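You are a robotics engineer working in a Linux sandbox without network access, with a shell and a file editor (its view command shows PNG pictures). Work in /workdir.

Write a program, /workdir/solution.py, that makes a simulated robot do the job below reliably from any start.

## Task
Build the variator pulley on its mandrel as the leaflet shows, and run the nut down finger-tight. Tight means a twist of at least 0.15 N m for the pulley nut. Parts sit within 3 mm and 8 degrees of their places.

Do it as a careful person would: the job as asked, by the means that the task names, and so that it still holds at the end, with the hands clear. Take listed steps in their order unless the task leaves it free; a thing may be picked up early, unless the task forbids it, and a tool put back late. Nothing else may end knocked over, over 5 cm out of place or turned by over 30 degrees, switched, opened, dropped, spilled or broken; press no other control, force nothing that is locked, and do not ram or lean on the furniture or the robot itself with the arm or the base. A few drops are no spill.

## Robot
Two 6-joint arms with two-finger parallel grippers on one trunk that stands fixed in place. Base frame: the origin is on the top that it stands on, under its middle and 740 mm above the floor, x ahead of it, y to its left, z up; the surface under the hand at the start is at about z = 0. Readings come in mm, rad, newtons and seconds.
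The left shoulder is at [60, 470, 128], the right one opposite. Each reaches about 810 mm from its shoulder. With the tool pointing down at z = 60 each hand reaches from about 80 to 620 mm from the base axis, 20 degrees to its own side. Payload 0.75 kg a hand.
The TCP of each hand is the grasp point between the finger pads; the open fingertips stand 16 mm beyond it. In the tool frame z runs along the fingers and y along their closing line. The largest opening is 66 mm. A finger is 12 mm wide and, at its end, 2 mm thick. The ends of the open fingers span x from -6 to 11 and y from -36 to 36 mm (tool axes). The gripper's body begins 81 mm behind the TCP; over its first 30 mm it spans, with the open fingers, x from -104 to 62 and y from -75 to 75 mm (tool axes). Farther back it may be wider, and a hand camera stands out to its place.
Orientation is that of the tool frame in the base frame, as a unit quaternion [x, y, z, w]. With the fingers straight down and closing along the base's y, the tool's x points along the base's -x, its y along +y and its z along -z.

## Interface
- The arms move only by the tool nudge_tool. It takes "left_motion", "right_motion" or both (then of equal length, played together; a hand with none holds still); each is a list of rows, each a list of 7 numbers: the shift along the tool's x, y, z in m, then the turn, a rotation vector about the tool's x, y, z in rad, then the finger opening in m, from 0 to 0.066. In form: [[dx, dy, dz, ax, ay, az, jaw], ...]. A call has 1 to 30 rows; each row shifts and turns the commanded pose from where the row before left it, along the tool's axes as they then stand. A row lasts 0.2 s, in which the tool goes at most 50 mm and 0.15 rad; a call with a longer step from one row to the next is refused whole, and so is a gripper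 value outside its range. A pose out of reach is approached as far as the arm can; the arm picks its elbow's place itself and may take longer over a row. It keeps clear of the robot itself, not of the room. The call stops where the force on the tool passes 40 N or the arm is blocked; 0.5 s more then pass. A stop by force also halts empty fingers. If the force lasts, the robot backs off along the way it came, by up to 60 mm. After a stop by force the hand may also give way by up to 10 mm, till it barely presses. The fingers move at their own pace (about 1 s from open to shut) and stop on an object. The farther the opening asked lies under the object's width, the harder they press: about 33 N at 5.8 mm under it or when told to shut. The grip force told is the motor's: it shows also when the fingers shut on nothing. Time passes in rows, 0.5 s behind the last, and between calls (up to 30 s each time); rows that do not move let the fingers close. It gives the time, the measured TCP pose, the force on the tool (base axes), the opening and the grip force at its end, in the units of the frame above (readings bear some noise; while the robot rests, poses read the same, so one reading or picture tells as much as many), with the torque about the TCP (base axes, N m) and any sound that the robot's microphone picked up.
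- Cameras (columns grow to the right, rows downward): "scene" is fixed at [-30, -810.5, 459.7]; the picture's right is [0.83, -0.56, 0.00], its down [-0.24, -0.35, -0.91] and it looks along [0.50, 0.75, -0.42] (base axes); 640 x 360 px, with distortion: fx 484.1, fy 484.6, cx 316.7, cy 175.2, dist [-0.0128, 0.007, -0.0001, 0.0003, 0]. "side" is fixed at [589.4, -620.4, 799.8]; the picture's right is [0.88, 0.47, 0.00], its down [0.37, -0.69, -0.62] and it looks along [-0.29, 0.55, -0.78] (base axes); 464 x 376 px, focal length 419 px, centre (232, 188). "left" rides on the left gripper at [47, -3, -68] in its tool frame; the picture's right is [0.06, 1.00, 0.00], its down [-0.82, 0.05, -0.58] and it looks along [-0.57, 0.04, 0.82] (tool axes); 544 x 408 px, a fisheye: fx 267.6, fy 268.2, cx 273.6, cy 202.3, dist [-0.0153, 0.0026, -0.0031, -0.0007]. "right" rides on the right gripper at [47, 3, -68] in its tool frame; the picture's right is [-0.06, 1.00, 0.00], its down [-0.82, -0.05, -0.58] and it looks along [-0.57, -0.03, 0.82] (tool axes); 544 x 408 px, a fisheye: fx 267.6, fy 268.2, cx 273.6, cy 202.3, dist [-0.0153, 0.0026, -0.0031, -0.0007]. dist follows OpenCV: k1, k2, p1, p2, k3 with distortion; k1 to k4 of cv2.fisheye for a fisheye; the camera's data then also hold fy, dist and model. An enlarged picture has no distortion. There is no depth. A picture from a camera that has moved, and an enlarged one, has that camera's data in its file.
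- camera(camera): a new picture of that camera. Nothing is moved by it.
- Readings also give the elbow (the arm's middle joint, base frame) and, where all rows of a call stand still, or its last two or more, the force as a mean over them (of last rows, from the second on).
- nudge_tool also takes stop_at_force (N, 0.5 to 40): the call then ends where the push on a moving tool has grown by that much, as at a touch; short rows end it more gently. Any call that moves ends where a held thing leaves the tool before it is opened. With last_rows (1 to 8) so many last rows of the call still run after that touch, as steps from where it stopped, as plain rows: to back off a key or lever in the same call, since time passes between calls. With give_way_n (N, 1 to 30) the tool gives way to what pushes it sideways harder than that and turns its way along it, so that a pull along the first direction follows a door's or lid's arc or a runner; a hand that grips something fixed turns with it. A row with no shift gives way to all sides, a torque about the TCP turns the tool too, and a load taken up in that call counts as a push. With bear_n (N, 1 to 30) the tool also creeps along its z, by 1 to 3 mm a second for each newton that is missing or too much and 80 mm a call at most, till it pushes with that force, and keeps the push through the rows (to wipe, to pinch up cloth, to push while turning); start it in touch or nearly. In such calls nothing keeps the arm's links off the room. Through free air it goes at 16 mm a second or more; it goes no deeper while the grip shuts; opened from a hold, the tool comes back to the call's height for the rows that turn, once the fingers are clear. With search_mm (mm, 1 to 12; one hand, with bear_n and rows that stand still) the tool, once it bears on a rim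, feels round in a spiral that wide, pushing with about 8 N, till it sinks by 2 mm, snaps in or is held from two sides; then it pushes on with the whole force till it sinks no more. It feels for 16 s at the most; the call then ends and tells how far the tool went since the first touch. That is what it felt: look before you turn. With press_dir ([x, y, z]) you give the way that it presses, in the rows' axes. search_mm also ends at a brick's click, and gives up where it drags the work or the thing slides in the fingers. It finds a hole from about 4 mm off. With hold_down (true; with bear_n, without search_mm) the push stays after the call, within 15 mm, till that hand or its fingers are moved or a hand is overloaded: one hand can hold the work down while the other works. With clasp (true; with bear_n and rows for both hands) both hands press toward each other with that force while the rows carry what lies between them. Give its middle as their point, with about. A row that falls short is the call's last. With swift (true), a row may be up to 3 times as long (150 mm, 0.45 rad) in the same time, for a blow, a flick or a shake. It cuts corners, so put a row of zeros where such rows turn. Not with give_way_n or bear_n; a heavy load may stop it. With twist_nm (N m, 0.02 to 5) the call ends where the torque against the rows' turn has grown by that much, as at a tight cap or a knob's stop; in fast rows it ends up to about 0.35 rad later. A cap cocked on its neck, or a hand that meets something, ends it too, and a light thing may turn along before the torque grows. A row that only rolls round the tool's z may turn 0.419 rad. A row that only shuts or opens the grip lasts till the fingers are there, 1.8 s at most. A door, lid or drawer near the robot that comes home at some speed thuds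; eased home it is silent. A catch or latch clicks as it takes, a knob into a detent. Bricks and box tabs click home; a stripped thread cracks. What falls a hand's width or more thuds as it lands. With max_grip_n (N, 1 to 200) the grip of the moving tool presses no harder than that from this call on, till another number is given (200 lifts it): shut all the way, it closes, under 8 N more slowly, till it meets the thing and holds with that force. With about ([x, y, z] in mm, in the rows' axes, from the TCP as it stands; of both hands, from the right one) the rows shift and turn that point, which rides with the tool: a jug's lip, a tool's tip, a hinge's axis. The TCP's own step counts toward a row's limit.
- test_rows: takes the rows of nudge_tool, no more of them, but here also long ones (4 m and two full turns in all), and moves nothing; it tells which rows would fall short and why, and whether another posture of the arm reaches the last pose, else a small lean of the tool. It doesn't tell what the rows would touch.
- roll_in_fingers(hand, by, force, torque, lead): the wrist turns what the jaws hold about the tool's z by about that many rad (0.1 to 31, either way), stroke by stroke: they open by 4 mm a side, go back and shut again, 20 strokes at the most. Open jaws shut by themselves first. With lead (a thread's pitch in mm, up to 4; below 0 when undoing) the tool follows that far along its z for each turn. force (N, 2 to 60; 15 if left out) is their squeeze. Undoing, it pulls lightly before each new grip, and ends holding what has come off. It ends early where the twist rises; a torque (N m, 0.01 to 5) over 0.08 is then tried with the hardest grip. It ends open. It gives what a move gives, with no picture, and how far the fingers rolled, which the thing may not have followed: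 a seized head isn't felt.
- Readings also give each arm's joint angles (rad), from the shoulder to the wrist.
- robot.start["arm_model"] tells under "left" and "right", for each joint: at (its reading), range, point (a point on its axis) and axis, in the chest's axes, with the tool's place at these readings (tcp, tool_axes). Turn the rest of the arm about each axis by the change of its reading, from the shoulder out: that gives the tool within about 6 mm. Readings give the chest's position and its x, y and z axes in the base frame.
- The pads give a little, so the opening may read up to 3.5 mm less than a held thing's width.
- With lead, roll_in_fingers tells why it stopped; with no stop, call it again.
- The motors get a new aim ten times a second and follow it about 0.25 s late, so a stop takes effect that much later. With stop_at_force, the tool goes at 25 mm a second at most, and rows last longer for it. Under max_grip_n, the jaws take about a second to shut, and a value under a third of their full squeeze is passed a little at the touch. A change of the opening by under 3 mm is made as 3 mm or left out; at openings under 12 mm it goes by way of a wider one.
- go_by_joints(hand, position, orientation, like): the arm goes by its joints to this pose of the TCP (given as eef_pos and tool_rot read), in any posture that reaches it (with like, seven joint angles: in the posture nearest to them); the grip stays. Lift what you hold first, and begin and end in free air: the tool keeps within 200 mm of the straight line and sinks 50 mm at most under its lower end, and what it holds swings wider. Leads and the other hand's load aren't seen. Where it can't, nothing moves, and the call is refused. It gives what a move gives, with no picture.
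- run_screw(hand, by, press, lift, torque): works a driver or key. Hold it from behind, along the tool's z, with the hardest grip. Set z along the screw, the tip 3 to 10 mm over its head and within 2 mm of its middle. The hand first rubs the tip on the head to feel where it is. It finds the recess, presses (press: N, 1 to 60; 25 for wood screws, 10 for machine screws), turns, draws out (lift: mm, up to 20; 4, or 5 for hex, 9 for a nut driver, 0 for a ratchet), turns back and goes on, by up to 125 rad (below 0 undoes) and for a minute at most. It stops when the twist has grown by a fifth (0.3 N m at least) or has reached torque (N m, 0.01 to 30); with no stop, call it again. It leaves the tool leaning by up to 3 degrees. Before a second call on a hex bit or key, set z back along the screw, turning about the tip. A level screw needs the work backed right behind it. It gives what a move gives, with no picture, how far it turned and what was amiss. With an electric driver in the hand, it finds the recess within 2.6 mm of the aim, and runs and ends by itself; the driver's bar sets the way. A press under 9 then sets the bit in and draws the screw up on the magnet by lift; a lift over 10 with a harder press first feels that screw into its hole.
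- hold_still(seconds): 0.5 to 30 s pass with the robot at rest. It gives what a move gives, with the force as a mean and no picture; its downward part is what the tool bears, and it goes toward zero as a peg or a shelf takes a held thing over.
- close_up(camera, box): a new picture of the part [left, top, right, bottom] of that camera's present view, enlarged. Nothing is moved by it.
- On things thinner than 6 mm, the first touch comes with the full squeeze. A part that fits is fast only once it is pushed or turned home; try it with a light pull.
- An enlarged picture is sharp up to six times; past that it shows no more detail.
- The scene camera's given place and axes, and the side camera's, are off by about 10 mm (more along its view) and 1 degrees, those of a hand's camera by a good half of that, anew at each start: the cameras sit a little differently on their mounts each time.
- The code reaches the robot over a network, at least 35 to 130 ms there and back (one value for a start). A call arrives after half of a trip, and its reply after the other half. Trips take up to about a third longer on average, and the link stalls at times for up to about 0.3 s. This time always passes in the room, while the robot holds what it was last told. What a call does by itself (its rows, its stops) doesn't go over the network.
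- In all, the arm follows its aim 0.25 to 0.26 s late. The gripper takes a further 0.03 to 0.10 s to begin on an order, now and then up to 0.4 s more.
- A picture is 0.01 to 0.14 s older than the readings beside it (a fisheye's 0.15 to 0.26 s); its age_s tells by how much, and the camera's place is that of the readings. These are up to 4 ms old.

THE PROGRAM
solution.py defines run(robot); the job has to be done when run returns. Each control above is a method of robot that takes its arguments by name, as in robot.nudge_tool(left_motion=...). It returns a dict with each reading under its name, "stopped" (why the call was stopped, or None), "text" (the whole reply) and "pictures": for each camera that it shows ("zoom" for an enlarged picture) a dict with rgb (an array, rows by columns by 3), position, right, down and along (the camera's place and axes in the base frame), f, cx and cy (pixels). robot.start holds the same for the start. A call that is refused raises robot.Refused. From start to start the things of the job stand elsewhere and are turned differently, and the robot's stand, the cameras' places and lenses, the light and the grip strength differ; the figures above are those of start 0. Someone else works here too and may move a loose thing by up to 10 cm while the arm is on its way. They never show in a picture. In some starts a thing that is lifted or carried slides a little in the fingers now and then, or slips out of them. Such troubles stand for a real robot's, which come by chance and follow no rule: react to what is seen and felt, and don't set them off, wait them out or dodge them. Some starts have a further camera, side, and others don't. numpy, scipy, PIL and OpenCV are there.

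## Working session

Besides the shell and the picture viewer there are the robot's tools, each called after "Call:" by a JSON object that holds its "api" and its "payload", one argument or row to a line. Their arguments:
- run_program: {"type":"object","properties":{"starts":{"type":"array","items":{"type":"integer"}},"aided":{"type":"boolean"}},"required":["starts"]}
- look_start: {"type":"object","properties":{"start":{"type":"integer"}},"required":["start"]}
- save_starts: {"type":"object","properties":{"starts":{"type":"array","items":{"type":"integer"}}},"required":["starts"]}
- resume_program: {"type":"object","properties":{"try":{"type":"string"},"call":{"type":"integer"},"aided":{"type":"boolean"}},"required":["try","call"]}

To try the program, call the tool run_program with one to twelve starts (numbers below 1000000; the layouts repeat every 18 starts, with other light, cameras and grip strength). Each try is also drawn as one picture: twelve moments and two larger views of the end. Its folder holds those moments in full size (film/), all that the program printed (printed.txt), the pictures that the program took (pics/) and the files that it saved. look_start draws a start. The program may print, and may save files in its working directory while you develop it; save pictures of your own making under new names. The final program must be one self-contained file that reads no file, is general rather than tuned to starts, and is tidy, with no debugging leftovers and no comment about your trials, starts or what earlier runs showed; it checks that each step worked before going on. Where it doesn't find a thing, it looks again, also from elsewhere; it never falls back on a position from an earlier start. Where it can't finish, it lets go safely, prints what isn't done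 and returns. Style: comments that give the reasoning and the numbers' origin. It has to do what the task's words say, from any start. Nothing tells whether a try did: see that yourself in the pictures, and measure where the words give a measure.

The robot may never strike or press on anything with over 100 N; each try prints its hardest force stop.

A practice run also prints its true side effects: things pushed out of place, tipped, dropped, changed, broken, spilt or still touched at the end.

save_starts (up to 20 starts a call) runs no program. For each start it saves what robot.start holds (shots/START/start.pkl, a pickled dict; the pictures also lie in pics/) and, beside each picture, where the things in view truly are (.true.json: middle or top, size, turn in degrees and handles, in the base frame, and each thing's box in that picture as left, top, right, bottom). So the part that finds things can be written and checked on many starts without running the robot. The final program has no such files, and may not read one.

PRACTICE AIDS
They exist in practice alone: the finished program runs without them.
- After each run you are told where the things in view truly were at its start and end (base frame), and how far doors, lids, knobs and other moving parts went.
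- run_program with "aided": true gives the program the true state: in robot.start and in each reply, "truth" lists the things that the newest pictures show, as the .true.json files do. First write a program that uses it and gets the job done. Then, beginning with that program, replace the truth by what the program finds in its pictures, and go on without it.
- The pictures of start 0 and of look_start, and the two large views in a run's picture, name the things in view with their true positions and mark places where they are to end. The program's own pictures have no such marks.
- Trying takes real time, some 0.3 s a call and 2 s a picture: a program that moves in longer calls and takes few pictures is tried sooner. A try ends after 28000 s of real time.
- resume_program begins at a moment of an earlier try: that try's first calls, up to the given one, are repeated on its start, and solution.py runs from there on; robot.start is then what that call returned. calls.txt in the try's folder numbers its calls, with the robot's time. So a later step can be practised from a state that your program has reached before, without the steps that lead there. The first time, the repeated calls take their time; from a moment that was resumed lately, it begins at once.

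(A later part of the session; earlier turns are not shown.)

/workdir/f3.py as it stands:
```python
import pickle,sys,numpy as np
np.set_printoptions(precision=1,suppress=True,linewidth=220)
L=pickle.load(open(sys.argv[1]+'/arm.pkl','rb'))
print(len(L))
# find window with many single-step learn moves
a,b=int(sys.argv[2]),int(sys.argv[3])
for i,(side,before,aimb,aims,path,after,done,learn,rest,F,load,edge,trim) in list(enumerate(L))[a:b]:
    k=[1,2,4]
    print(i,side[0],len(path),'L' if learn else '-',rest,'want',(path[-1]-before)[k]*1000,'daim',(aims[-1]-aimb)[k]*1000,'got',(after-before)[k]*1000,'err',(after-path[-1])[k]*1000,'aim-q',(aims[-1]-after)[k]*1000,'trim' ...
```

```bash
cd /workdir && python f3.py runs/057_start3008 468 545 | cut -c1-215
```

```text
605
468 l 2 - 0 want [  11.7 -110.    98.3] daim [  39.3 -143.2  106.2] got [  15.7 -145.   101.1] err [  4.  -35.    2.8] aim-q [-34.9  51.  -31.8] trim [-24.4  30.  -30. ] q [0.73, 0.69] [-10.5, 14.1, -5.1]
469 l 39 - 0 want [-13.8  52.6  10.5] daim [-41.1  30.7  12.6] got [-11.8   9.4  29.3] err [  2.  -43.3  18.8] aim-q [-64.2  72.4 -48.5] trim [-24.4  30.  -30. ] q [0.72, 0.7] [-2.0, 1.6, -3.8]
470 l 1 L 2 want [ -6.4  74.9 -46. ] daim [ -4.4  32.6 -32.6] got [ -4.3  39.8 -38.1] err [  2.2 -35.1   8. ] aim-q [-64.4  65.1 -43. ] trim [-24.4  30.  -30. ] q [0.72, 0.74] [14.1, -18.2, 4.0]
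471 l 2 L 1 want [ -4.   62.8 -33.9] daim [ -3.2  27.7 -25.9] got [ -3.4  27.6 -28.2] err [  0.6 -35.3   5.6] aim-q [-64.1  65.3 -40.6] trim [-25.7  30.  -30. ] q [0.71, 0.77] [13.1, -17.2, 3.7]
472 l 2 L 1 want [ -1.6  47.7 -17.1] daim [ -1.   12.4 -11.4] got [ -7.2  26.3 -16.5] err [ -5.5 -21.4   0.5] aim-q [-58.   51.4 -35.5] trim [-26.1  30.  -30. ] q [0.71, 0.79] [-0.7, 0.1, -3.8]
473 l 2 L 1 want [ 5.  29.1 -7.7] daim [34.   7.7 -7.1] got [  6.8  13.9 -13. ] err [  1.7 -15.2  -5.3] aim-q [-30.8  45.2 -29.7] trim [-22.5  30.  -30. ] q [0.71, 0.81] [-6.2, 7.7, -2.0]
474 l 1 L 1 want [-2.5 29.7 -8.4] daim [-33.2  14.5 -10.5] got [ 2.  -3.   3.9] err [  4.6 -32.7  12.3] aim-q [-66.   62.7 -44.1] trim [-23.6  30.  -26.8] q [0.72, 0.8] [9.6, -11.9, 0.8]
475 l 1 L 1 want [ -4.6  33.1 -12.6] daim [-2.8  0.4 -3.5] got [-9.8  7.5 -9.2] err [ -5.3 -25.6   3.4] aim-q [-58.9  55.6 -38.4] trim [-26.3  30.  -30. ] q [0.71, 0.81] [11.2, -13.2, 2.1]
476 l 1 L 1 want [ 5.5 19.9  2. ] daim [34.8 -5.7 11.5] got [ 7.7 -0.5  7.2] err [  2.2 -20.4   5.2] aim-q [-31.8  50.4 -34.2] trim [-23.2  30.  -30. ] q [0.71, 0.81] [-7.1, 11.1, -3.9]
477 l 1 L 1 want [ -2.5  27.8 -12.2] daim [-33.    7.4 -13. ] got [ 0.3 -1.4  0.4] err [  2.9 -29.2  12.7] aim-q [-65.2  59.2 -47.7] trim [-24.5  30.  -30. ] q [0.71, 0.81] [5.8, -5.9, -0.5]
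478 l 1 L 1 want [ -2.8  28.8 -12.3] daim [-1.7 -0.4  0.4] got [-4.8 -0.3 -7.4] err [ -2.  -29.1   4.8] aim-q [-62.1  59.1 -39.8] trim [-26.2  30.  -30. ] q [0.71, 0.81] [11.2, -15.1, 3.7]
479 l 1 L 1 want [ 3.  11.  12.3] daim [ 33.5 -18.1  23.1] got [  7.3 -14.1  24.7] err [  4.3 -25.1  12.5] aim-q [-35.8  55.1 -41.5] trim [-25.  30. -30.] q [0.72, 0.79] [-10.3, 13.6, -4.0]
480 l 1 L 1 want [ -5.1  37.8 -24.4] daim [-34.7  12.7 -18. ] got [ -8.6   6.9 -16.3] err [ -3.5 -30.9   8.1] aim-q [-61.9  60.9 -43.1] trim [-27.6  30.  -30. ] q [0.71, 0.8] [13.6, -16.4, 3.1]
481 l 1 L 1 want [ 3.8 26.  -3.5] daim [33.7 -4.9  4.6] got [ 1.3  5.6 -3.9] err [ -2.5 -20.4  -0.5] aim-q [-29.5  50.4 -34.5] trim [-25.5  30.  -30. ] q [0.71, 0.81] [-3.8, 5.6, 0.0]
482 l 1 L 1 want [ 2.3 24.8 -3.7] daim [ 1.3  4.4 -3.9] got [-0.4  8.6 -7.2] err [ -2.7 -16.2  -3.5] aim-q [-27.8  46.2 -31.2] trim [-24.   30.  -29.7] q [0.71, 0.81] [-1.1, 1.9, 1.2]
483 l 1 L 1 want [ 2.5 20.5 -0.6] daim [1.4 4.3 0. ] got [2.5 0.8 1. ] err [  0.  -19.7   1.5] aim-q [-28.9  49.7 -32.2] trim [-22.4  30.  -27.6] q [0.71, 0.82] [-5.3, 6.6, -0.4]
484 l 1 L 1 want [-0.2 22.7 -4.3] daim [ 0.   2.9 -4.8] got [ 2.3  0.8 -0.3] err [  2.5 -21.9   4. ] aim-q [-31.2  51.9 -36.7] trim [-22.4  30.  -27.6] q [0.71, 0.82] [2.7, -1.7, 3.8]
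485 l 1 L 1 want [-2.6 24.6 -6.6] daim [-31.6   2.7  -5. ] got [-3.9  2.7 -2.8] err [ -1.4 -21.8   3.8] aim-q [-58.8  51.8 -38.8] trim [-22.4  30.  -30. ] q [0.71, 0.82] [9.0, -12.8, 1.3]
486 l 1 L 1 want [ 1.4 19.5 -1.5] daim [32.2 -2.4  2.3] got [-0.  -0.3 -0.3] err [ -1.5 -19.8   1.1] aim-q [-26.6  49.8 -36.1] trim [-21.6  30.  -30. ] q [0.71, 0.82] [-1.9, 2.4, 1.6]
487 l 1 L 1 want [ 1.5 19.6 -1. ] daim [ 0.9 -0.2  0.2] got [ 1.1  1.3 -1.7] err [ -0.4 -18.3  -0.7] aim-q [-26.8  48.3 -34.3] trim [-20.7  30.  -30. ] q [0.71, 0.82] [-3.5, 4.8, 0.2]
488 l 1 L 1 want [ 1.4 -1.3 19.2] daim [  1.3 -33.6  25. ] got [ 14.5 -46.5  37.2] err [ 13.1 -45.2  18. ] aim-q [-40.   61.2 -46.5] trim [-20.5  30.  -29.6] q [0.72, 0.77] [-11.1, 13.3, -4.4]
489 l 1 L 1 want [-13.7  55.5 -27.7] daim [-39.8  24.3 -16.2] got [-14.7  20.  -14.6] err [ -1.  -35.5  13.1] aim-q [-65.1  65.5 -48.1] trim [-28.3  30.  -30. ] q [0.71, 0.79] [6.9, -10.3, -0.5]
490 l 1 L 1 want [ 1.2 31.8 -9.6] daim [32.2 -3.7  3.5] got [ -0.9  10.9 -11.2] err [ -2.1 -20.9  -1.6] aim-q [-32.1  50.9 -33.4] trim [-27.7  30.  -30. ] q [0.71, 0.8] [1.0, -1.9, 2.9]
491 l 1 L 1 want [ 1.8 26.  -3.3] daim [ 1.   5.2 -3.9] got [0.8 1.3 0.5] err [ -1.1 -24.7   3.7] aim-q [-31.8  54.7 -37.7] trim [-26.4  30.  -29. ] q [0.71, 0.81] [1.0, -0.6, 2.8]
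492 l 1 L 1 want [ 1.  26.2 -5.1] daim [ 0.6  1.5 -2.4] got [ 1.9 -0.   0.1] err [  0.9 -26.3   5.2] aim-q [-33.2  56.3 -40.2] trim [-25.8  30.  -30. ] q [0.71, 0.81] [-4.2, 5.1, 0.2]
493 l 1 L 1 want [-1.  28.1 -7. ] daim [-32.    1.9  -1.8] got [-1.4  0.2 -1.1] err [ -0.4 -27.9   5.8] aim-q [-63.8  57.9 -40.8] trim [-26.3  30.  -30. ] q [0.71, 0.81] [9.4, -11.4, 0.6]
494 l 1 L 1 want [ 0.4 26.6 -4.7] daim [31.6 -1.2  1.2] got [-0.1 -0.2 -0.2] err [ -0.5 -26.8   4.5] aim-q [-32.1  56.8 -39.5] trim [-26.1  30.  -30. ] q [0.71, 0.81] [-1.4, 2.9, 1.0]
495 l 1 L 1 want [ 0.5 26.7 -4.4] daim [ 0.3 -0.2  0.2] got [1.8 0.2 0.4] err [  1.3 -26.4   4.7] aim-q [-33.5  56.4 -39.7] trim [-25.8  30.  -30. ] q [0.71, 0.81] [-3.7, 4.7, 0.5]
496 l 1 L 1 want [-1.3 28.3 -6.5] daim [-32.2   1.9  -1.8] got [-2.2  4.  -3.9] err [ -0.8 -24.3   2.6] aim-q [-63.5  54.3 -37.6] trim [-26.5  30.  -30. ] q [0.71, 0.81] [7.6, -8.7, -0.8]
497 l 1 - 0 want [ 1.4 14.   7.1] daim [ 32.4 -10.3  15.7] got [ 1.7 -7.5 17.7] err [  0.3 -21.5  10.6] aim-q [-32.9  51.5 -39.6] trim [-26.  30. -30.] q [0.71, 0.8] [-10.2, 13.7, -3.8]
498 l 1 - 0 want [ -1.2  39.7 -28. ] daim [-32.2  18.3 -23.4] got [  0.3   7.1 -18.1] err [  1.5 -32.7   9.8] aim-q [-65.4  62.7 -44.8] trim [-26.  30. -30.] q [0.71, 0.81] [9.8, -13.6, 1.4]
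499 l 1 - 0 want [ -1.9  50.  -26.8] daim [  0.   17.4 -17. ] got [ -1.6  14.4 -14.8] err [  0.3 -35.6  12.1] aim-q [-63.8  65.6 -47.1] trim [-26.  30. -30.] q [0.71, 0.82] [12.9, -16.4, 2.7]
500 l 1 - 0 want [ -0.4  44.3 -20.7] daim [ 0.   8.7 -8.6] got [-0.2  7.2 -8.6] err [  0.1 -37.   12.1] aim-q [-63.5  67.  -47.1] trim [-26.  30. -30.] q [0.71, 0.83] [12.3, -15.5, 2.3]
501 l 1 - 0 want [ -0.1  42.  -17.1] daim [ 0.   4.9 -5. ] got [-2.1 12.9 -9.4] err [ -2.1 -29.    7.6] aim-q [-61.4  59.  -42.6] trim [-26.  30. -30.] q [0.71, 0.84] [11.6, -16.6, 3.1]
502 l 1 - 0 want [  2.1  33.9 -12.6] daim [ 0.   4.9 -4.9] got [-0.7  1.9 -2.8] err [ -2.9 -32.    9.8] aim-q [-60.7  62.  -44.8] trim [-26.  30. -30.] q [0.71, 0.85] [11.9, -15.8, 2.3]
503 l 1 - 0 want [  3.   36.8 -14.7] daim [ 0.   4.8 -4.9] got [-0.1  3.6 -4.4] err [ -3.1 -33.2  10.3] aim-q [-60.5  63.2 -45.3] trim [-26.  30. -30.] q [0.71, 0.85] [12.0, -16.0, 2.0]
504 l 1 - 0 want [  3.3  37.9 -15.2] daim [ 0.   4.7 -4.9] got [-0.1  5.2 -4.8] err [ -3.3 -32.8  10.4] aim-q [-60.5  62.8 -45.4] trim [-26.  30. -30.] q [0.71, 0.86] [11.8, -15.0, 2.5]
505 l 1 - 0 want [  3.5  37.4 -15.2] daim [ 0.   4.7 -4.9] got [-0.1  4.9 -5. ] err [ -3.6 -32.5  10.2] aim-q [-60.4  62.5 -45.2] trim [-26.  30. -30.] q [0.71, 0.86] [12.2, -14.1, 2.5]
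506 l 1 - 0 want [  3.9  37.1 -15. ] daim [ 0.   4.6 -4.8] got [-1.5  7.5 -5.7] err [ -5.4 -29.6   9.3] aim-q [-58.9  59.6 -44.3] trim [-26.  30. -30.] q [0.71, 0.87] [12.2, -15.0, 1.9]
507 l 1 - 0 want [  5.6  34.1 -14.1] daim [ 0.   4.5 -4.8] got [-0.1  6.9 -7. ] err [ -5.8 -27.2   7.1] aim-q [-58.7  57.2 -42.1] trim [-26.  30. -30.] q [0.71, 0.87] [11.6, -14.7, 2.0]
508 l 30 - 0 want [ 19.  -31.7  37.6] daim [ 12.2 -55.   43.3] got [ 33.9 -63.2  67.8] err [ 14.9 -31.5  30.2] aim-q [-78.9  61.5 -65.2] trim [-26.  30. -30.] q [0.74, 0.82] [10.4, -13.2, -0.4]
509 l 2 - 0 want [ 11.6 -98.7  87.1] daim [  41.1 -142.7  102.3] got [  25.9 -160.   107.2] err [ 14.4 -61.3  20.1] aim-q [-46.9  77.3 -49.1] trim [-26.  30. -30.] q [0.75, 0.66] [-9.9, 15.1, -4.7]
510 l 39 - 0 want [-26.2  82.6  -6.7] daim [-43.1  35.3  12.7] got [-20.4  36.9  11.5] err [  5.7 -45.7  18.2] aim-q [-69.6  75.7 -47.9] trim [-26.  30. -30.] q [0.73, 0.69] [14.1, -17.5, 4.4]
511 l 1 L 2 want [-10.6  80.8 -48.4] daim [ -4.9  35.1 -35.5] got [ -5.   29.1 -28.1] err [  5.6 -51.7  20.3] aim-q [-69.5  81.7 -55.3] trim [-26.  30. -30.] q [0.72, 0.72] [11.8, -15.8, 4.1]
512 l 2 L 1 want [ -9.3  78.  -42.9] daim [ -7.1  26.3 -22.6] got [-13.2  45.2 -38. ] err [ -3.9 -32.8   4.9] aim-q [-63.3  62.8 -39.9] trim [-29.4  30.  -30. ] q [0.71, 0.77] [13.7, -17.3, 3.0]
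513 l 2 L 1 want [  2.8  45.2 -16.3] daim [ 32.6  12.4 -11.4] got [ 9.7  3.4 -3.5] err [  6.9 -41.8  12.8] aim-q [-40.4  71.8 -47.8] trim [-27.1  30.  -30. ] q [0.72, 0.77] [-5.4, 7.3, -0.1]
514 l 2 L 1 want [ -7.7  53.8 -24. ] daim [-35.1  12.  -11.2] got [-14.4  17.6 -14.2] err [ -6.7 -36.1   9.8] aim-q [-61.1  66.1 -44.8] trim [-30.  30. -30.] q [0.7, 0.79] [12.1, -14.7, 3.6]
515 l 2 L 1 want [ 7.  31.3 -5.3] daim [35.7 -4.8  4.5] got [8.1 0.5 2. ] err [  1.1 -30.9   7.3] aim-q [-33.6  60.9 -42.3] trim [-26.  30. -30.] q [0.71, 0.79] [-3.5, 5.7, -0.1]
516 l 1 L 1 want [ -1.7  39.5 -15.4] daim [-32.5   8.6  -8.1] got [-1.5  4.8 -3.5] err [  0.2 -34.6  11.9] aim-q [-64.6  64.6 -46.9] trim [-26.7  30.  -30. ] q [0.71, 0.79] [11.5, -14.5, 2.0]
517 l 1 L 1 want [ -0.2  35.8 -13.1] daim [ 0.   1.2 -1.1] got [-0.6  0.  -0.2] err [ -0.4 -35.8  12.9] aim-q [-64.   65.8 -47.9] trim [-26.8  30.  -30. ] q [0.71, 0.79] [5.8, -7.4, -1.1]
518 l 1 L 1 want [  0.4  35.2 -12.3] daim [31.2 -0.6  0.6] got [1.7 0.  1.6] err [  1.2 -35.2  13.9] aim-q [-34.5  65.2 -48.9] trim [-26.8  30.  -30. ] q [0.71, 0.79] [-2.2, 3.4, 1.8]
519 l 1 L 1 want [ -1.3  36.9 -15.5] daim [-32.2   1.7  -1.6] got [-3.5  5.3 -8.3] err [ -2.2 -31.6   7.2] aim-q [-63.1  61.6 -42.2] trim [-27.5  30.  -30. ] q [0.71, 0.8] [11.3, -14.5, 2.7]
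520 l 1 L 1 want [ 2.5 25.5 -1.4] daim [33.  -6.1  5.7] got [-0.1 -2.8  5.3] err [ -2.7 -28.2   6.7] aim-q [-30.   58.2 -41.7] trim [-26.2  30.  -30. ] q [0.71, 0.8] [0.4, -0.4, 3.4]
521 l 1 L 1 want [  2.4  32.  -10.3] daim [ 1.4  3.8 -3.6] got [ 0.7  8.9 -9.4] err [ -1.7 -23.1   1. ] aim-q [-29.3  53.1 -36. ] trim [-24.6  30.  -30. ] q [0.71, 0.81] [-0.7, 0.3, 2.1]
522 l 1 L 1 want [ 1.5 28.7 -6.3] daim [ 0.8  5.6 -5.3] got [ 0.1  3.8 -5.3] err [ -1.3 -24.9   1. ] aim-q [-28.7  54.9 -36. ] trim [-23.5  30.  -30. ] q [0.71, 0.81] [1.7, -3.2, 4.2]
523 l 1 L 1 want [ 1.2 27.1 -3.1] daim [ 0.7  2.2 -2.1] got [ 0.6  2.4 -3. ] err [ -0.7 -24.7   0.1] aim-q [-28.6  54.7 -35.1] trim [-22.7  30.  -30. ] q [0.71, 0.81] [1.2, -2.0, 3.0]
524 l 1 L 1 want [ 0.6 26.6 -1.9] daim [ 0.3  1.9 -1.8] got [ 0.1  8.4 -5.6] err [ -0.5 -18.2  -3.7] aim-q [-28.4  48.2 -31.3] trim [-22.3  30.  -30. ] q [0.71, 0.82] [-7.2, 9.4, -1.9]
525 l 1 L 1 want [ 0.3 22.8 -0.7] daim [0.  4.6 0. ] got [0.2 0.1 4. ] err [ -0.1 -22.7   4.8] aim-q [-28.6  52.7 -35.3] trim [-22.1  30.  -27.8] q [0.71, 0.82] [-4.2, 5.6, -0.3]
526 l 1 L 1 want [ 0.1 23.  -5.1] daim [ 0.   0.3 -2.5] got [ 2.2 -0.6 -0.2] err [  2.1 -23.6   4.9] aim-q [-30.8  53.6 -37.6] trim [-22.1  30.  -27.8] q [0.71, 0.82] [-6.8, 10.1, -2.1]
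527 l 1 L 1 want [-2.2 25.4 -6.6] daim [-31.3   1.8  -3.9] got [ 0.2 -4.7  5.3] err [  2.3 -30.1  11.8] aim-q [-62.2  60.1 -46.8] trim [-22.1  30.  -30. ] q [0.71, 0.82] [-0.3, 1.8, -5.5]
528 l 1 L 1 want [-2.3 27.7 -9.6] daim [-1.3 -2.3  2.3] got [-2.5 -1.9 -3.2] err [ -0.3 -29.6   6.4] aim-q [-61.   59.6 -41.4] trim [-23.5  30.  -30. ] q [0.71, 0.81] [11.1, -15.1, 2.8]
529 l 1 L 1 want [ 1.1 11.8 10.5] daim [ 32.4 -17.9  23. ] got [  5.1 -11.7  21.2] err [  4.  -23.5  10.7] aim-q [-33.8  53.5 -39.7] trim [-23.3  30.  -30. ] q [0.71, 0.8] [-8.8, 10.6, -3.3]
530 l 1 L 1 want [ -4.7  36.6 -23. ] daim [-34.4  13.1 -18.4] got [ -4.1  -0.4 -11.4] err [  0.6 -37.   11.6] aim-q [-64.1  67.  -46.6] trim [-25.7  30.  -30. ] q [0.71, 0.8] [10.1, -12.6, 1.2]
531 l 1 L 1 want [-0.4 32.6 -7.5] daim [ 0.  -4.3  4.1] got [-0.4 -4.8  8.9] err [ -0.1 -37.5  16.3] aim-q [-63.6  67.5 -51.3] trim [-26.  30. -30.] q [0.71, 0.8] [2.9, -4.6, -1.1]
532 l 1 L 1 want [  0.2  34.4 -13.4] daim [ 0.  -3.1  2.9] got [ -4.9   8.6 -11. ] err [ -5.1 -25.9   2.5] aim-q [-58.7  55.9 -37.5] trim [-26.  30. -30.] q [0.7, 0.8] [13.1, -16.4, 3.2]
533 l 1 L 1 want [ 5.1 25.7 -2.3] daim [31.3 -0.2  0.2] got [ 0.5  1.5 -0.8] err [ -4.6 -24.2   1.4] aim-q [-27.9  54.2 -36.4] trim [-26.  30. -30.] q [0.71, 0.81] [0.0, 0.4, 2.7]
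534 l 1 L 1 want [ 4.5 25.6 -2.7] daim [ 2.7  1.4 -1.3] got [10.5 -3.1  5.2] err [  6.  -28.7   7.9] aim-q [-35.7  58.7 -42.9] trim [-23.3  30.  -30. ] q [0.72, 0.8] [-8.6, 10.7, -2.7]
535 l 1 L 1 want [ -6.4  37.4 -16.2] daim [-35.3   8.7  -8.3] got [-1.4  3.  -4.3] err [  4.9 -34.3  11.9] aim-q [-69.6  64.3 -46.9] trim [-26.9  30.  -30. ] q [0.71, 0.81] [3.6, -2.9, -5.2]
536 l 1 L 1 want [ -5.   34.6 -12.1] daim [-3.   0.2 -0.2] got [-4.4 -3.1  2.2] err [  0.5 -37.7  14.3] aim-q [-68.2  67.7 -49.3] trim [-29.8  30.  -30. ] q [0.71, 0.8] [11.4, -15.3, 1.3]
537 l 1 L 1 want [-0.2 31.6 -8.5] daim [ 0.  -6.1  5.8] got [-6.3  5.5 -6.9] err [ -6.  -26.1   1.6] aim-q [-61.9  56.1 -36.6] trim [-30.  30. -30.] q [0.7, 0.81] [5.9, -8.1, -1.6]
538 l 1 - 0 want [ 7.5  2.8 20.2] daim [ 32.9 -23.3  27.8] got [  4.7 -21.5  30.2] err [ -2.8 -24.4  10. ] aim-q [-33.7  54.4 -39. ] trim [-30.  30. -30.] q [0.71, 0.79] [-8.8, 12.5, -3.8]
539 l 1 - 0 want [  1.5  43.3 -27.6] daim [-32.6  18.9 -23.7] got [ -3.2  11.2 -21.2] err [ -4.7 -32.1   6.4] aim-q [-63.1  62.1 -41.4] trim [-30.  30. -30.] q [0.71, 0.8] [12.6, -17.2, 3.4]
540 l 3 L 1 want [  28.7 -167.8  139.1] daim [  -3.7 -142.   104.8] got [   3.1 -129.   102.9] err [-25.6  38.8 -36.2] aim-q [-10.9 -22.8   7.2] trim [-30.  30. -30.] q [0.71, 0.68] [-8.0, 9.6, -4.2]
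541 l 2 L 2 want [  2.2  98.1 -55.4] daim [ -8.1 127.6 -75.9] got [ -2.2 105.  -62.8] err [-4.4  7.  -7.4] aim-q [-16.7  -0.2  -5.9] trim [-14.6   6.7  -8.3] q [0.71, 0.78] [5.2, -7.2, 3.8]
542 l 2 L 1 want [  0.8  39.3 -35.3] daim [ -1.   42.1 -38.2] got [ -0.9  54.3 -50.8] err [ -1.6  15.  -15.5] aim-q [-16.8 -12.4   6.7] trim [-12.    2.6  -3.8] q [0.71, 0.84] [7.1, -9.1, 3.6]
543 l 1 L 1 want [  0.4  13.6 -11.8] daim [ -0.2  19.5 -18. ] got [-0.1 12.2 -9.7] err [-0.5 -1.4  2. ] aim-q [-17.   -5.   -1.6] trim [-11.   -6.4   5.5] q [0.71, 0.85] [5.1, -7.3, 2.4]
544 l 1 - 0 want [  0.3  16.  -16.6] daim [  0.   15.5 -15.7] got [ -0.4  13.5 -14.3] err [-0.7 -2.6  2.2] aim-q [-16.6  -3.   -3. ] trim [-10.7  -5.6   4.3] q [0.71, 0.86] [5.1, -6.8, 3.8]
```

```bash
cd /workdir && python f3.py runs/057_start3008 405 469 | cut -c1-215 | sed 's/want.*daim/daim/'
```

```text
605
405 l 1 L 1 daim [-32.6   4.2 -11.4] got [-0.1 -0.2 -1.1] err [  2.  -15.8   7.6] aim-q [-58.8  45.8 -35.4] trim [-19.   30.  -22.8] q [0.71, 0.83] [9.0, -12.0, 0.2]
406 l 1 L 1 daim [-1.2 -0.2 -4.4] got [-0.4 -0.4 -0.2] err [  1.6 -16.    7.3] aim-q [-59.6  46.  -39.7] trim [-20.2  30.  -27.4] q [0.71, 0.83] [1.4, -3.3, -2.9]
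407 l 1 L 1 daim [-0.9 -0.6 -2. ] got [ -4.8   4.1 -11. ] err [ -3.3 -11.3  -4.3] aim-q [-55.7  41.3 -30.7] trim [-21.1  30.  -30. ] q [0.71, 0.83] [9.3, -12.0, 1.2]
408 l 1 L 1 daim [33.4 -2.5 11. ] got [3.2 0.3 7.2] err [-0.2 -8.4  0.4] aim-q [-25.5  38.4 -26.8] trim [-19.2  30.  -27.4] q [0.71, 0.83] [-2.3, 4.6, 0.2]
409 l 1 L 1 daim [  1.7 -42.   26.1] got [  8.9 -48.5  33.6] err [  7.2 -29.    7.7] aim-q [-32.7  45.  -34.3] trim [-19.1  30.  -27.7] q [0.72, 0.78] [-10.8, 13.4, -4.1]
410 l 1 L 1 daim [-36.6  27.7 -21.1] got [-14.6  30.4 -28.3] err [ -6.5 -12.2  -7.9] aim-q [-54.7  42.2 -27.1] trim [-23.4  30.  -30. ] q [0.7, 0.81] [9.8, -12.3, 1.1]
411 l 1 L 1 daim [35.1  2.2  8.7] got [ 8.8  5.5 12.6] err [ 2.4 -8.9  6.7] aim-q [-28.3  38.9 -30.9] trim [-19.5  30.  -25.2] q [0.71, 0.82] [-8.3, 12.5, -3.1]
412 l 1 L 1 daim [-33.3  11.8 -21.2] got [ -8.8  12.1 -21.1] err [-5.8 -8.6 -3.2] aim-q [-52.9  38.6 -31.1] trim [-20.9  30.  -29.3] q [0.7, 0.83] [12.1, -16.5, 3.4]
413 l 1 L 1 daim [34.9 -2.   9.9] got [6.  0.9 5.3] err [ 0.1 -5.7  0.2] aim-q [-24.   35.7 -26.5] trim [-17.4  30.  -27.3] q [0.71, 0.83] [-6.0, 7.1, -0.9]
414 l 1 L 1 daim [  0.    6.3 -12.1] got [ 3.8 -0.2 -0.1] err [  4.1 -12.1   6.1] aim-q [-27.8  42.1 -38.6] trim [-17.5  30.  -27.5] q [0.71, 0.83] [-3.8, 4.1, 1.3]
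415 l 1 L 1 daim [-31.7   3.6  -6. ] got [-0.3  0.  -8.8] err [  3.9 -15.7   0.8] aim-q [-59.2  45.7 -35.8] trim [-17.5  30.  -30. ] q [0.71, 0.83] [11.0, -13.3, 2.2]
416 l 1 L 1 daim [-2.4 -0.3  0. ] got [-0.5 -0.3  1.9] err [  3.5 -15.7   2.4] aim-q [-61.1  45.7 -37.7] trim [-19.8  30.  -30. ] q [0.71, 0.83] [1.7, -1.8, -4.5]
417 l 1 L 1 daim [-2.1 -0.6  0.9] got [-11.6   9.3 -11.9] err [ -8.2  -5.9 -10.1] aim-q [-51.6  35.9 -24.9] trim [-21.9  30.  -30. ] q [0.7, 0.84] [12.0, -16.7, 1.3]
418 l 1 - 0 daim [36.4 -4.3 16.3] got [ 4.5  0.7 10. ] err [-3.8 -0.8 -4.3] aim-q [-19.7  30.8 -18.6] trim [-17.   30.  -23.9] q [0.71, 0.84] [-1.9, 2.6, 1.6]
419 l 1 - 0 daim [-31.7  17.4 -23. ] got [  0.4  11.5 -13.7] err [-3.  -6.8 -1. ] aim-q [-51.8  36.8 -27.9] trim [-17.   30.  -23.9] q [0.71, 0.85] [11.1, -14.6, 2.2]
420 l 1 - 0 daim [ 0.   5.1 -5. ] got [-0.3  6.4 -7.5] err [-3.3 -5.4 -3.5] aim-q [-51.5  35.4 -25.4] trim [-17.   30.  -23.9] q [0.71, 0.86] [11.3, -14.9, 1.7]
421 l 1 - 0 daim [ 0.  5. -5.] got [-0.8  0.6 -0.1] err [-4.1 -9.8  1.4] aim-q [-50.7  39.8 -30.4] trim [-17.   30.  -23.9] q [0.71, 0.86] [8.1, -10.0, 0.4]
422 l 1 - 0 daim [ 0.   4.9 -5. ] got [-0.5  2.7 -5.1] err [ -4.6 -12.1   1.4] aim-q [-50.2  42.1 -30.3] trim [-17.   30.  -23.9] q [0.71, 0.86] [10.3, -13.3, 2.7]
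423 l 1 - 0 daim [ 0.   4.8 -4.9] got [-0.5  5.2 -2.5] err [ -5.2 -11.8   3.7] aim-q [-49.7  41.8 -32.7] trim [-17.   30.  -23.9] q [0.71, 0.87] [10.6, -13.4, 3.1]
424 l 1 - 0 daim [ 0.   4.8 -4.9] got [ 0.2  0.2 -2. ] err [ -5.1 -16.4   6.7] aim-q [-49.9  46.4 -35.6] trim [-17.   30.  -23.9] q [0.71, 0.87] [9.3, -13.3, 3.3]
425 l 1 - 0 daim [ 0.   4.7 -4.9] got [-0.5  3.3 -5.4] err [ -5.7 -17.7   6.1] aim-q [-49.5  47.7 -35.1] trim [-17.   30.  -23.9] q [0.7, 0.87] [9.0, -11.5, 2.5]
426 l 30 - 0 daim [ 11.8 -40.4  28.8] got [ 25.  -44.1  40.9] err [  5.8 -12.2  12.4] aim-q [-60.8  42.2 -41.3] trim [-17.   30.  -23.9] q [0.73, 0.84] [3.0, -3.0, -4.0]
427 l 2 - 0 daim [  52.  -163.1  135.5] got [  31.5 -178.2  135.6] err [ 16.8 -42.8  14.8] aim-q [-40.4  58.8 -37.8] trim [-17.   30.  -23.9] q [0.76, 0.66] [-11.4, 13.9, -4.6]
428 l 39 - 0 daim [-53.1  53.7 -24.8] got [-31.2  54.1 -23.8] err [  7.5 -28.4   9.9] aim-q [-62.3  58.4 -38.8] trim [-17.   30.  -23.9] q [0.73, 0.71] [11.1, -13.6, 3.0]
429 l 1 L 2 daim [ -3.9  27.2 -23.3] got [ -7.9  33.3 -26.2] err [  3.5 -22.4   6.9] aim-q [-58.3  52.4 -35.9] trim [-17.   30.  -23.9] q [0.72, 0.74] [13.2, -17.9, 3.5]
430 l 2 L 1 daim [ -7.4  42.1 -40.9] got [ -3.1  31.7 -33.9] err [  5.8 -32.9   9.9] aim-q [-62.7  62.9 -43. ] trim [-19.1  30.  -28.1] q [0.72, 0.78] [12.9, -16.0, 4.1]
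431 l 1 L 1 daim [ -4.6  15.  -15.8] got [ -3.7  15.6 -14. ] err [  3.2 -32.2   9.7] aim-q [-63.6  62.2 -44.7] trim [-22.6  30.  -30. ] q [0.71, 0.79] [13.1, -17.5, 3.9]
432 l 1 L 1 daim [-2.2  5.  -4.7] got [-0.9  0.6  0. ] err [  2.6 -36.6  14.4] aim-q [-64.8  66.6 -49.4] trim [-24.5  30.  -30. ] q [0.71, 0.79] [13.5, -16.8, 3.4]
433 l 1 L 1 daim [-1.5 -0.6  0.6] got [ -8.1  14.7 -13.7] err [ -5.5 -21.3   0.2] aim-q [-58.3  51.3 -35.2] trim [-26.  30. -30.] q [0.7, 0.81] [13.2, -17.6, 3.9]
434 l 1 L 1 daim [34.6  0.   0. ] got [ 0.6 13.9 -8.5] err [-4.9 -7.4 -8.3] aim-q [-24.3  37.4 -26.7] trim [-22.7  30.  -30. ] q [0.71, 0.82] [-7.9, 9.5, -1.9]
435 l 1 L 1 daim [2.5 8.3 0. ] got [3.7 1.7 2.8] err [ -0.7 -14.1   2.4] aim-q [-25.5  44.1 -29.5] trim [-19.8  30.  -30. ] q [0.71, 0.82] [-1.8, 1.9, 0.7]
436 l 1 L 1 daim [  0.2   4.6 -12.3] got [ 3.6  0.2 -0.1] err [  3.1 -18.5   6.6] aim-q [-28.9  48.5 -41.6] trim [-19.3  30.  -30. ] q [0.71, 0.82] [-3.6, 5.3, 0.3]
437 l 1 L 1 daim [-33.3   3.6  -3.5] got [-0.7 -0.1 -6.6] err [  2.5 -22.2   3.5] aim-q [-61.5  52.2 -38.5] trim [-21.2  30.  -30. ] q [0.71, 0.82] [7.2, -9.2, -1.8]
438 l 1 L 1 daim [ -0.1 -40.2  30.8] got [ -6.3 -23.8  20.8] err [ -5.2 -19.8  -0.5] aim-q [-55.3  35.8 -28.5] trim [-22.7  30.  -30. ] q [0.71, 0.8] [0.0, 0.0, -4.9]
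439 l 1 L 1 daim [ 34.   20.1 -11.4] got [10.2 -0.5  2. ] err [  5.4 -26.3   7.1] aim-q [-31.5  56.3 -41.8] trim [-19.6  30.  -29.7] q [0.72, 0.8] [0.1, 1.4, 2.3]
440 l 1 L 1 daim [-35.1  10.   -9.8] got [ -5.2  10.5 -11.9] err [  0.7 -25.8   4.7] aim-q [-61.4  55.8 -39.7] trim [-22.8  30.  -30. ] q [0.71, 0.81] [13.5, -17.3, 3.6]
441 l 1 L 1 daim [-0.5  0.6 -0.5] got [-2.2  3.8 -3.5] err [ -1.5 -22.6   1.7] aim-q [-59.6  52.6 -36.7] trim [-23.3  30.  -30. ] q [0.71, 0.81] [12.1, -16.7, 2.8]
442 l 1 L 1 daim [32.2 -0.1  0.1] got [ 3.2  6.8 -0.4] err [  1.7 -15.7   1.3] aim-q [-30.6  45.7 -36.3] trim [-22.4  30.  -30. ] q [0.71, 0.82] [-6.1, 10.6, -2.7]
443 l 1 L 1 daim [-32.6   6.8  -6.5] got [-5.4  1.2 -6.6] err [ -3.3 -21.3   1.2] aim-q [-57.9  51.3 -36.2] trim [-23.4  30.  -30. ] q [0.71, 0.82] [14.8, -16.9, 3.4]
444 l 1 L 1 daim [33.5 -4.6 10.4] got [ 0.6 -0.   3.6] err [ -2.9 -16.7   0.4] aim-q [-25.   46.7 -29.4] trim [-21.4  30.  -30. ] q [0.71, 0.82] [-1.4, 1.3, 1.5]
445 l 1 L 1 daim [ 1.7  0.6 -6.6] got [4.  0.7 0.2] err [  1.1 -16.6   1.2] aim-q [-27.2  46.6 -36.2] trim [-19.7  30.  -30. ] q [0.71, 0.82] [-4.2, 4.5, 1.0]
446 l 1 L 1 daim [-32.1   4.3  -4.1] got [ 1.  -1.7 -0.1] err [  2.2 -22.6   5.2] aim-q [-60.4  52.6 -40.2] trim [-20.3  30.  -30. ] q [0.71, 0.82] [0.1, -0.4, -5.5]
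447 l 1 L 1 daim [ -0.1 -37.6  28.4] got [  0.3 -43.9  33. ] err [  1.2 -42.8  15.8] aim-q [-60.7  58.8 -44.8] trim [-21.7  30.  -30. ] q [0.71, 0.78] [-1.9, 2.7, -5.2]
448 l 2 L 1 daim [-0.4 13.6 -5.6] got [-1.8 10.2 -6.9] err [ -0.6 -32.2   8.5] aim-q [-59.3  62.2 -43.5] trim [-22.4  30.  -30. ] q [0.71, 0.79] [11.2, -16.2, 3.8]
449 l 1 L 1 daim [ 0.   3.9 -3.7] got [-0.3 11.  -8.8] err [ -0.7 -25.2   3.4] aim-q [-59.   55.2 -38.4] trim [-21.9  30.  -30. ] q [0.71, 0.8] [12.2, -16.0, 3.4]
450 l 1 L 1 daim [ 0.   5.9 -5.5] got [-0.6  4.9 -5.3] err [ -0.9 -26.1   3.6] aim-q [-58.4  56.1 -38.6] trim [-21.9  30.  -30. ] q [0.71, 0.8] [11.7, -15.6, 3.6]
451 l 1 L 1 daim [30.8  2.1 -2. ] got [ 4.1  3.2 -2.3] err [  3.3 -25.    3.3] aim-q [-31.7  55.  -38.3] trim [-21.9  30.  -30. ] q [0.71, 0.8] [1.0, 0.0, 1.9]
452 l 1 L 1 daim [-33.6   5.9  -5.6] got [-3.1  9.2 -6.3] err [  0.6 -21.7   2.6] aim-q [-62.3  51.7 -37.6] trim [-23.9  30.  -30. ] q [0.71, 0.81] [9.1, -11.3, -0.3]
453 l 1 L 1 daim [-0.4  2.  -1.9] got [-0.4 -0.2  0. ] err [  0.3 -23.9   4.5] aim-q [-62.3  53.9 -39.5] trim [-24.2  30.  -30. ] q [0.71, 0.81] [7.5, -9.6, 0.1]
454 l 1 L 1 daim [ 0.  -0.5  0.4] got [-0.4  0.1 -0.2] err [ -0.1 -23.3   3.8] aim-q [-61.9  53.3 -38.8] trim [-24.4  30.  -30. ] q [0.71, 0.81] [6.7, -9.1, -1.2]
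455 l 1 L 1 daim [ 0.  -0.3  0.3] got [-0.5 -0.2  0.1] err [ -0.6 -23.2   3.6] aim-q [-61.4  53.2 -38.6] trim [-24.4  30.  -30. ] q [0.71, 0.81] [7.0, -8.7, -0.4]
456 l 1 - 0 daim [31.6 -8.6 14.1] got [-0.1  1.9  6.9] err [ -1.2 -12.7   2.4] aim-q [-29.7  42.7 -31.4] trim [-24.4  30.  -30. ] q [0.71, 0.82] [-9.4, 11.3, -2.4]
457 l 1 - 0 daim [-32.1  18.1 -23.3] got [  0.1   5.2 -11.9] err [ -0.3 -25.7   7.8] aim-q [-61.9  55.7 -42.8] trim [-24.4  30.  -30. ] q [0.71, 0.82] [12.7, -16.3, 3.6]
458 l 1 - 0 daim [  0.   17.3 -16.9] got [ -2.1  19.8 -19.1] err [ -2.1 -23.1   5.7] aim-q [-59.8  53.1 -40.7] trim [-24.4  30.  -30. ] q [0.71, 0.84] [12.5, -17.2, 1.8]
459 l 1 - 0 daim [ 0.  5. -5.] got [-0.5  0.8 -3.9] err [ -2.6 -27.3   6.8] aim-q [-59.3  57.3 -41.8] trim [-24.4  30.  -30. ] q [0.71, 0.84] [9.6, -13.4, 1.8]
460 l 1 - 0 daim [ 0.   4.9 -5. ] got [-1.1 12.2 -8.4] err [ -3.7 -20.1   3.4] aim-q [-58.2  50.1 -38.4] trim [-24.4  30.  -30. ] q [0.71, 0.85] [12.0, -16.3, 2.2]
461 l 1 - 0 daim [ 0.   4.9 -4.9] got [-0.  -0.2 -2.2] err [ -3.8 -25.2   6.1] aim-q [-58.2  55.2 -41.1] trim [-24.4  30.  -30. ] q [0.71, 0.85] [11.3, -14.1, 3.1]
462 l 1 - 0 daim [ 0.   4.8 -4.9] got [-0.7  4.2 -3.4] err [ -4.5 -25.8   7.6] aim-q [-57.5  55.8 -42.6] trim [-24.4  30.  -30. ] q [0.7, 0.86] [11.5, -15.6, 2.4]
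463 l 1 - 0 daim [ 0.   4.7 -4.9] got [-1.1  9.2 -7.3] err [ -5.8 -21.3   5.2] aim-q [-56.4  51.3 -40.2] trim [-24.4  30.  -30. ] q [0.7, 0.87] [11.8, -14.4, 2.2]
464 l 1 - 0 daim [ 0.   4.7 -4.9] got [-0.1  0.2 -2.7] err [ -6.  -25.8   7.3] aim-q [-56.4  55.8 -42.3] trim [-24.4  30.  -30. ] q [0.7, 0.87] [10.2, -14.7, 2.8]
465 l 1 - 0 daim [ 0.   4.6 -4.8] got [-0.4  4.5 -4.2] err [ -6.6 -25.9   7.9] aim-q [-56.   55.9 -42.9] trim [-24.4  30.  -30. ] q [0.7, 0.87] [6.9, -9.1, 1.3]
466 l 1 - 0 daim [ 0.   4.6 -4.8] got [-0.7  9.2 -8.4] err [ -7.6 -21.2   4.3] aim-q [-55.3  51.2 -39.3] trim [-24.4  30.  -30. ] q [0.7, 0.88] [10.9, -14.0, 2.1]
467 l 30 - 0 daim [ 11.8 -48.6  37.3] got [ 31.1 -55.3  55.6] err [ 10.  -19.8  17.4] aim-q [-72.3  49.8 -52.4] trim [-24.4  30.  -30. ] q [0.73, 0.83] [5.3, -5.7, -4.1]
468 l 2 - 0 daim [  39.3 -143.2  106.2] got [  15.7 -145.   101.1] err [  4.  -35.    2.8] aim-q [-34.9  51.  -31.8] trim [-24.4  30.  -30. ] q [0.73, 0.69] [-10.5, 14.1, -5.1]
```

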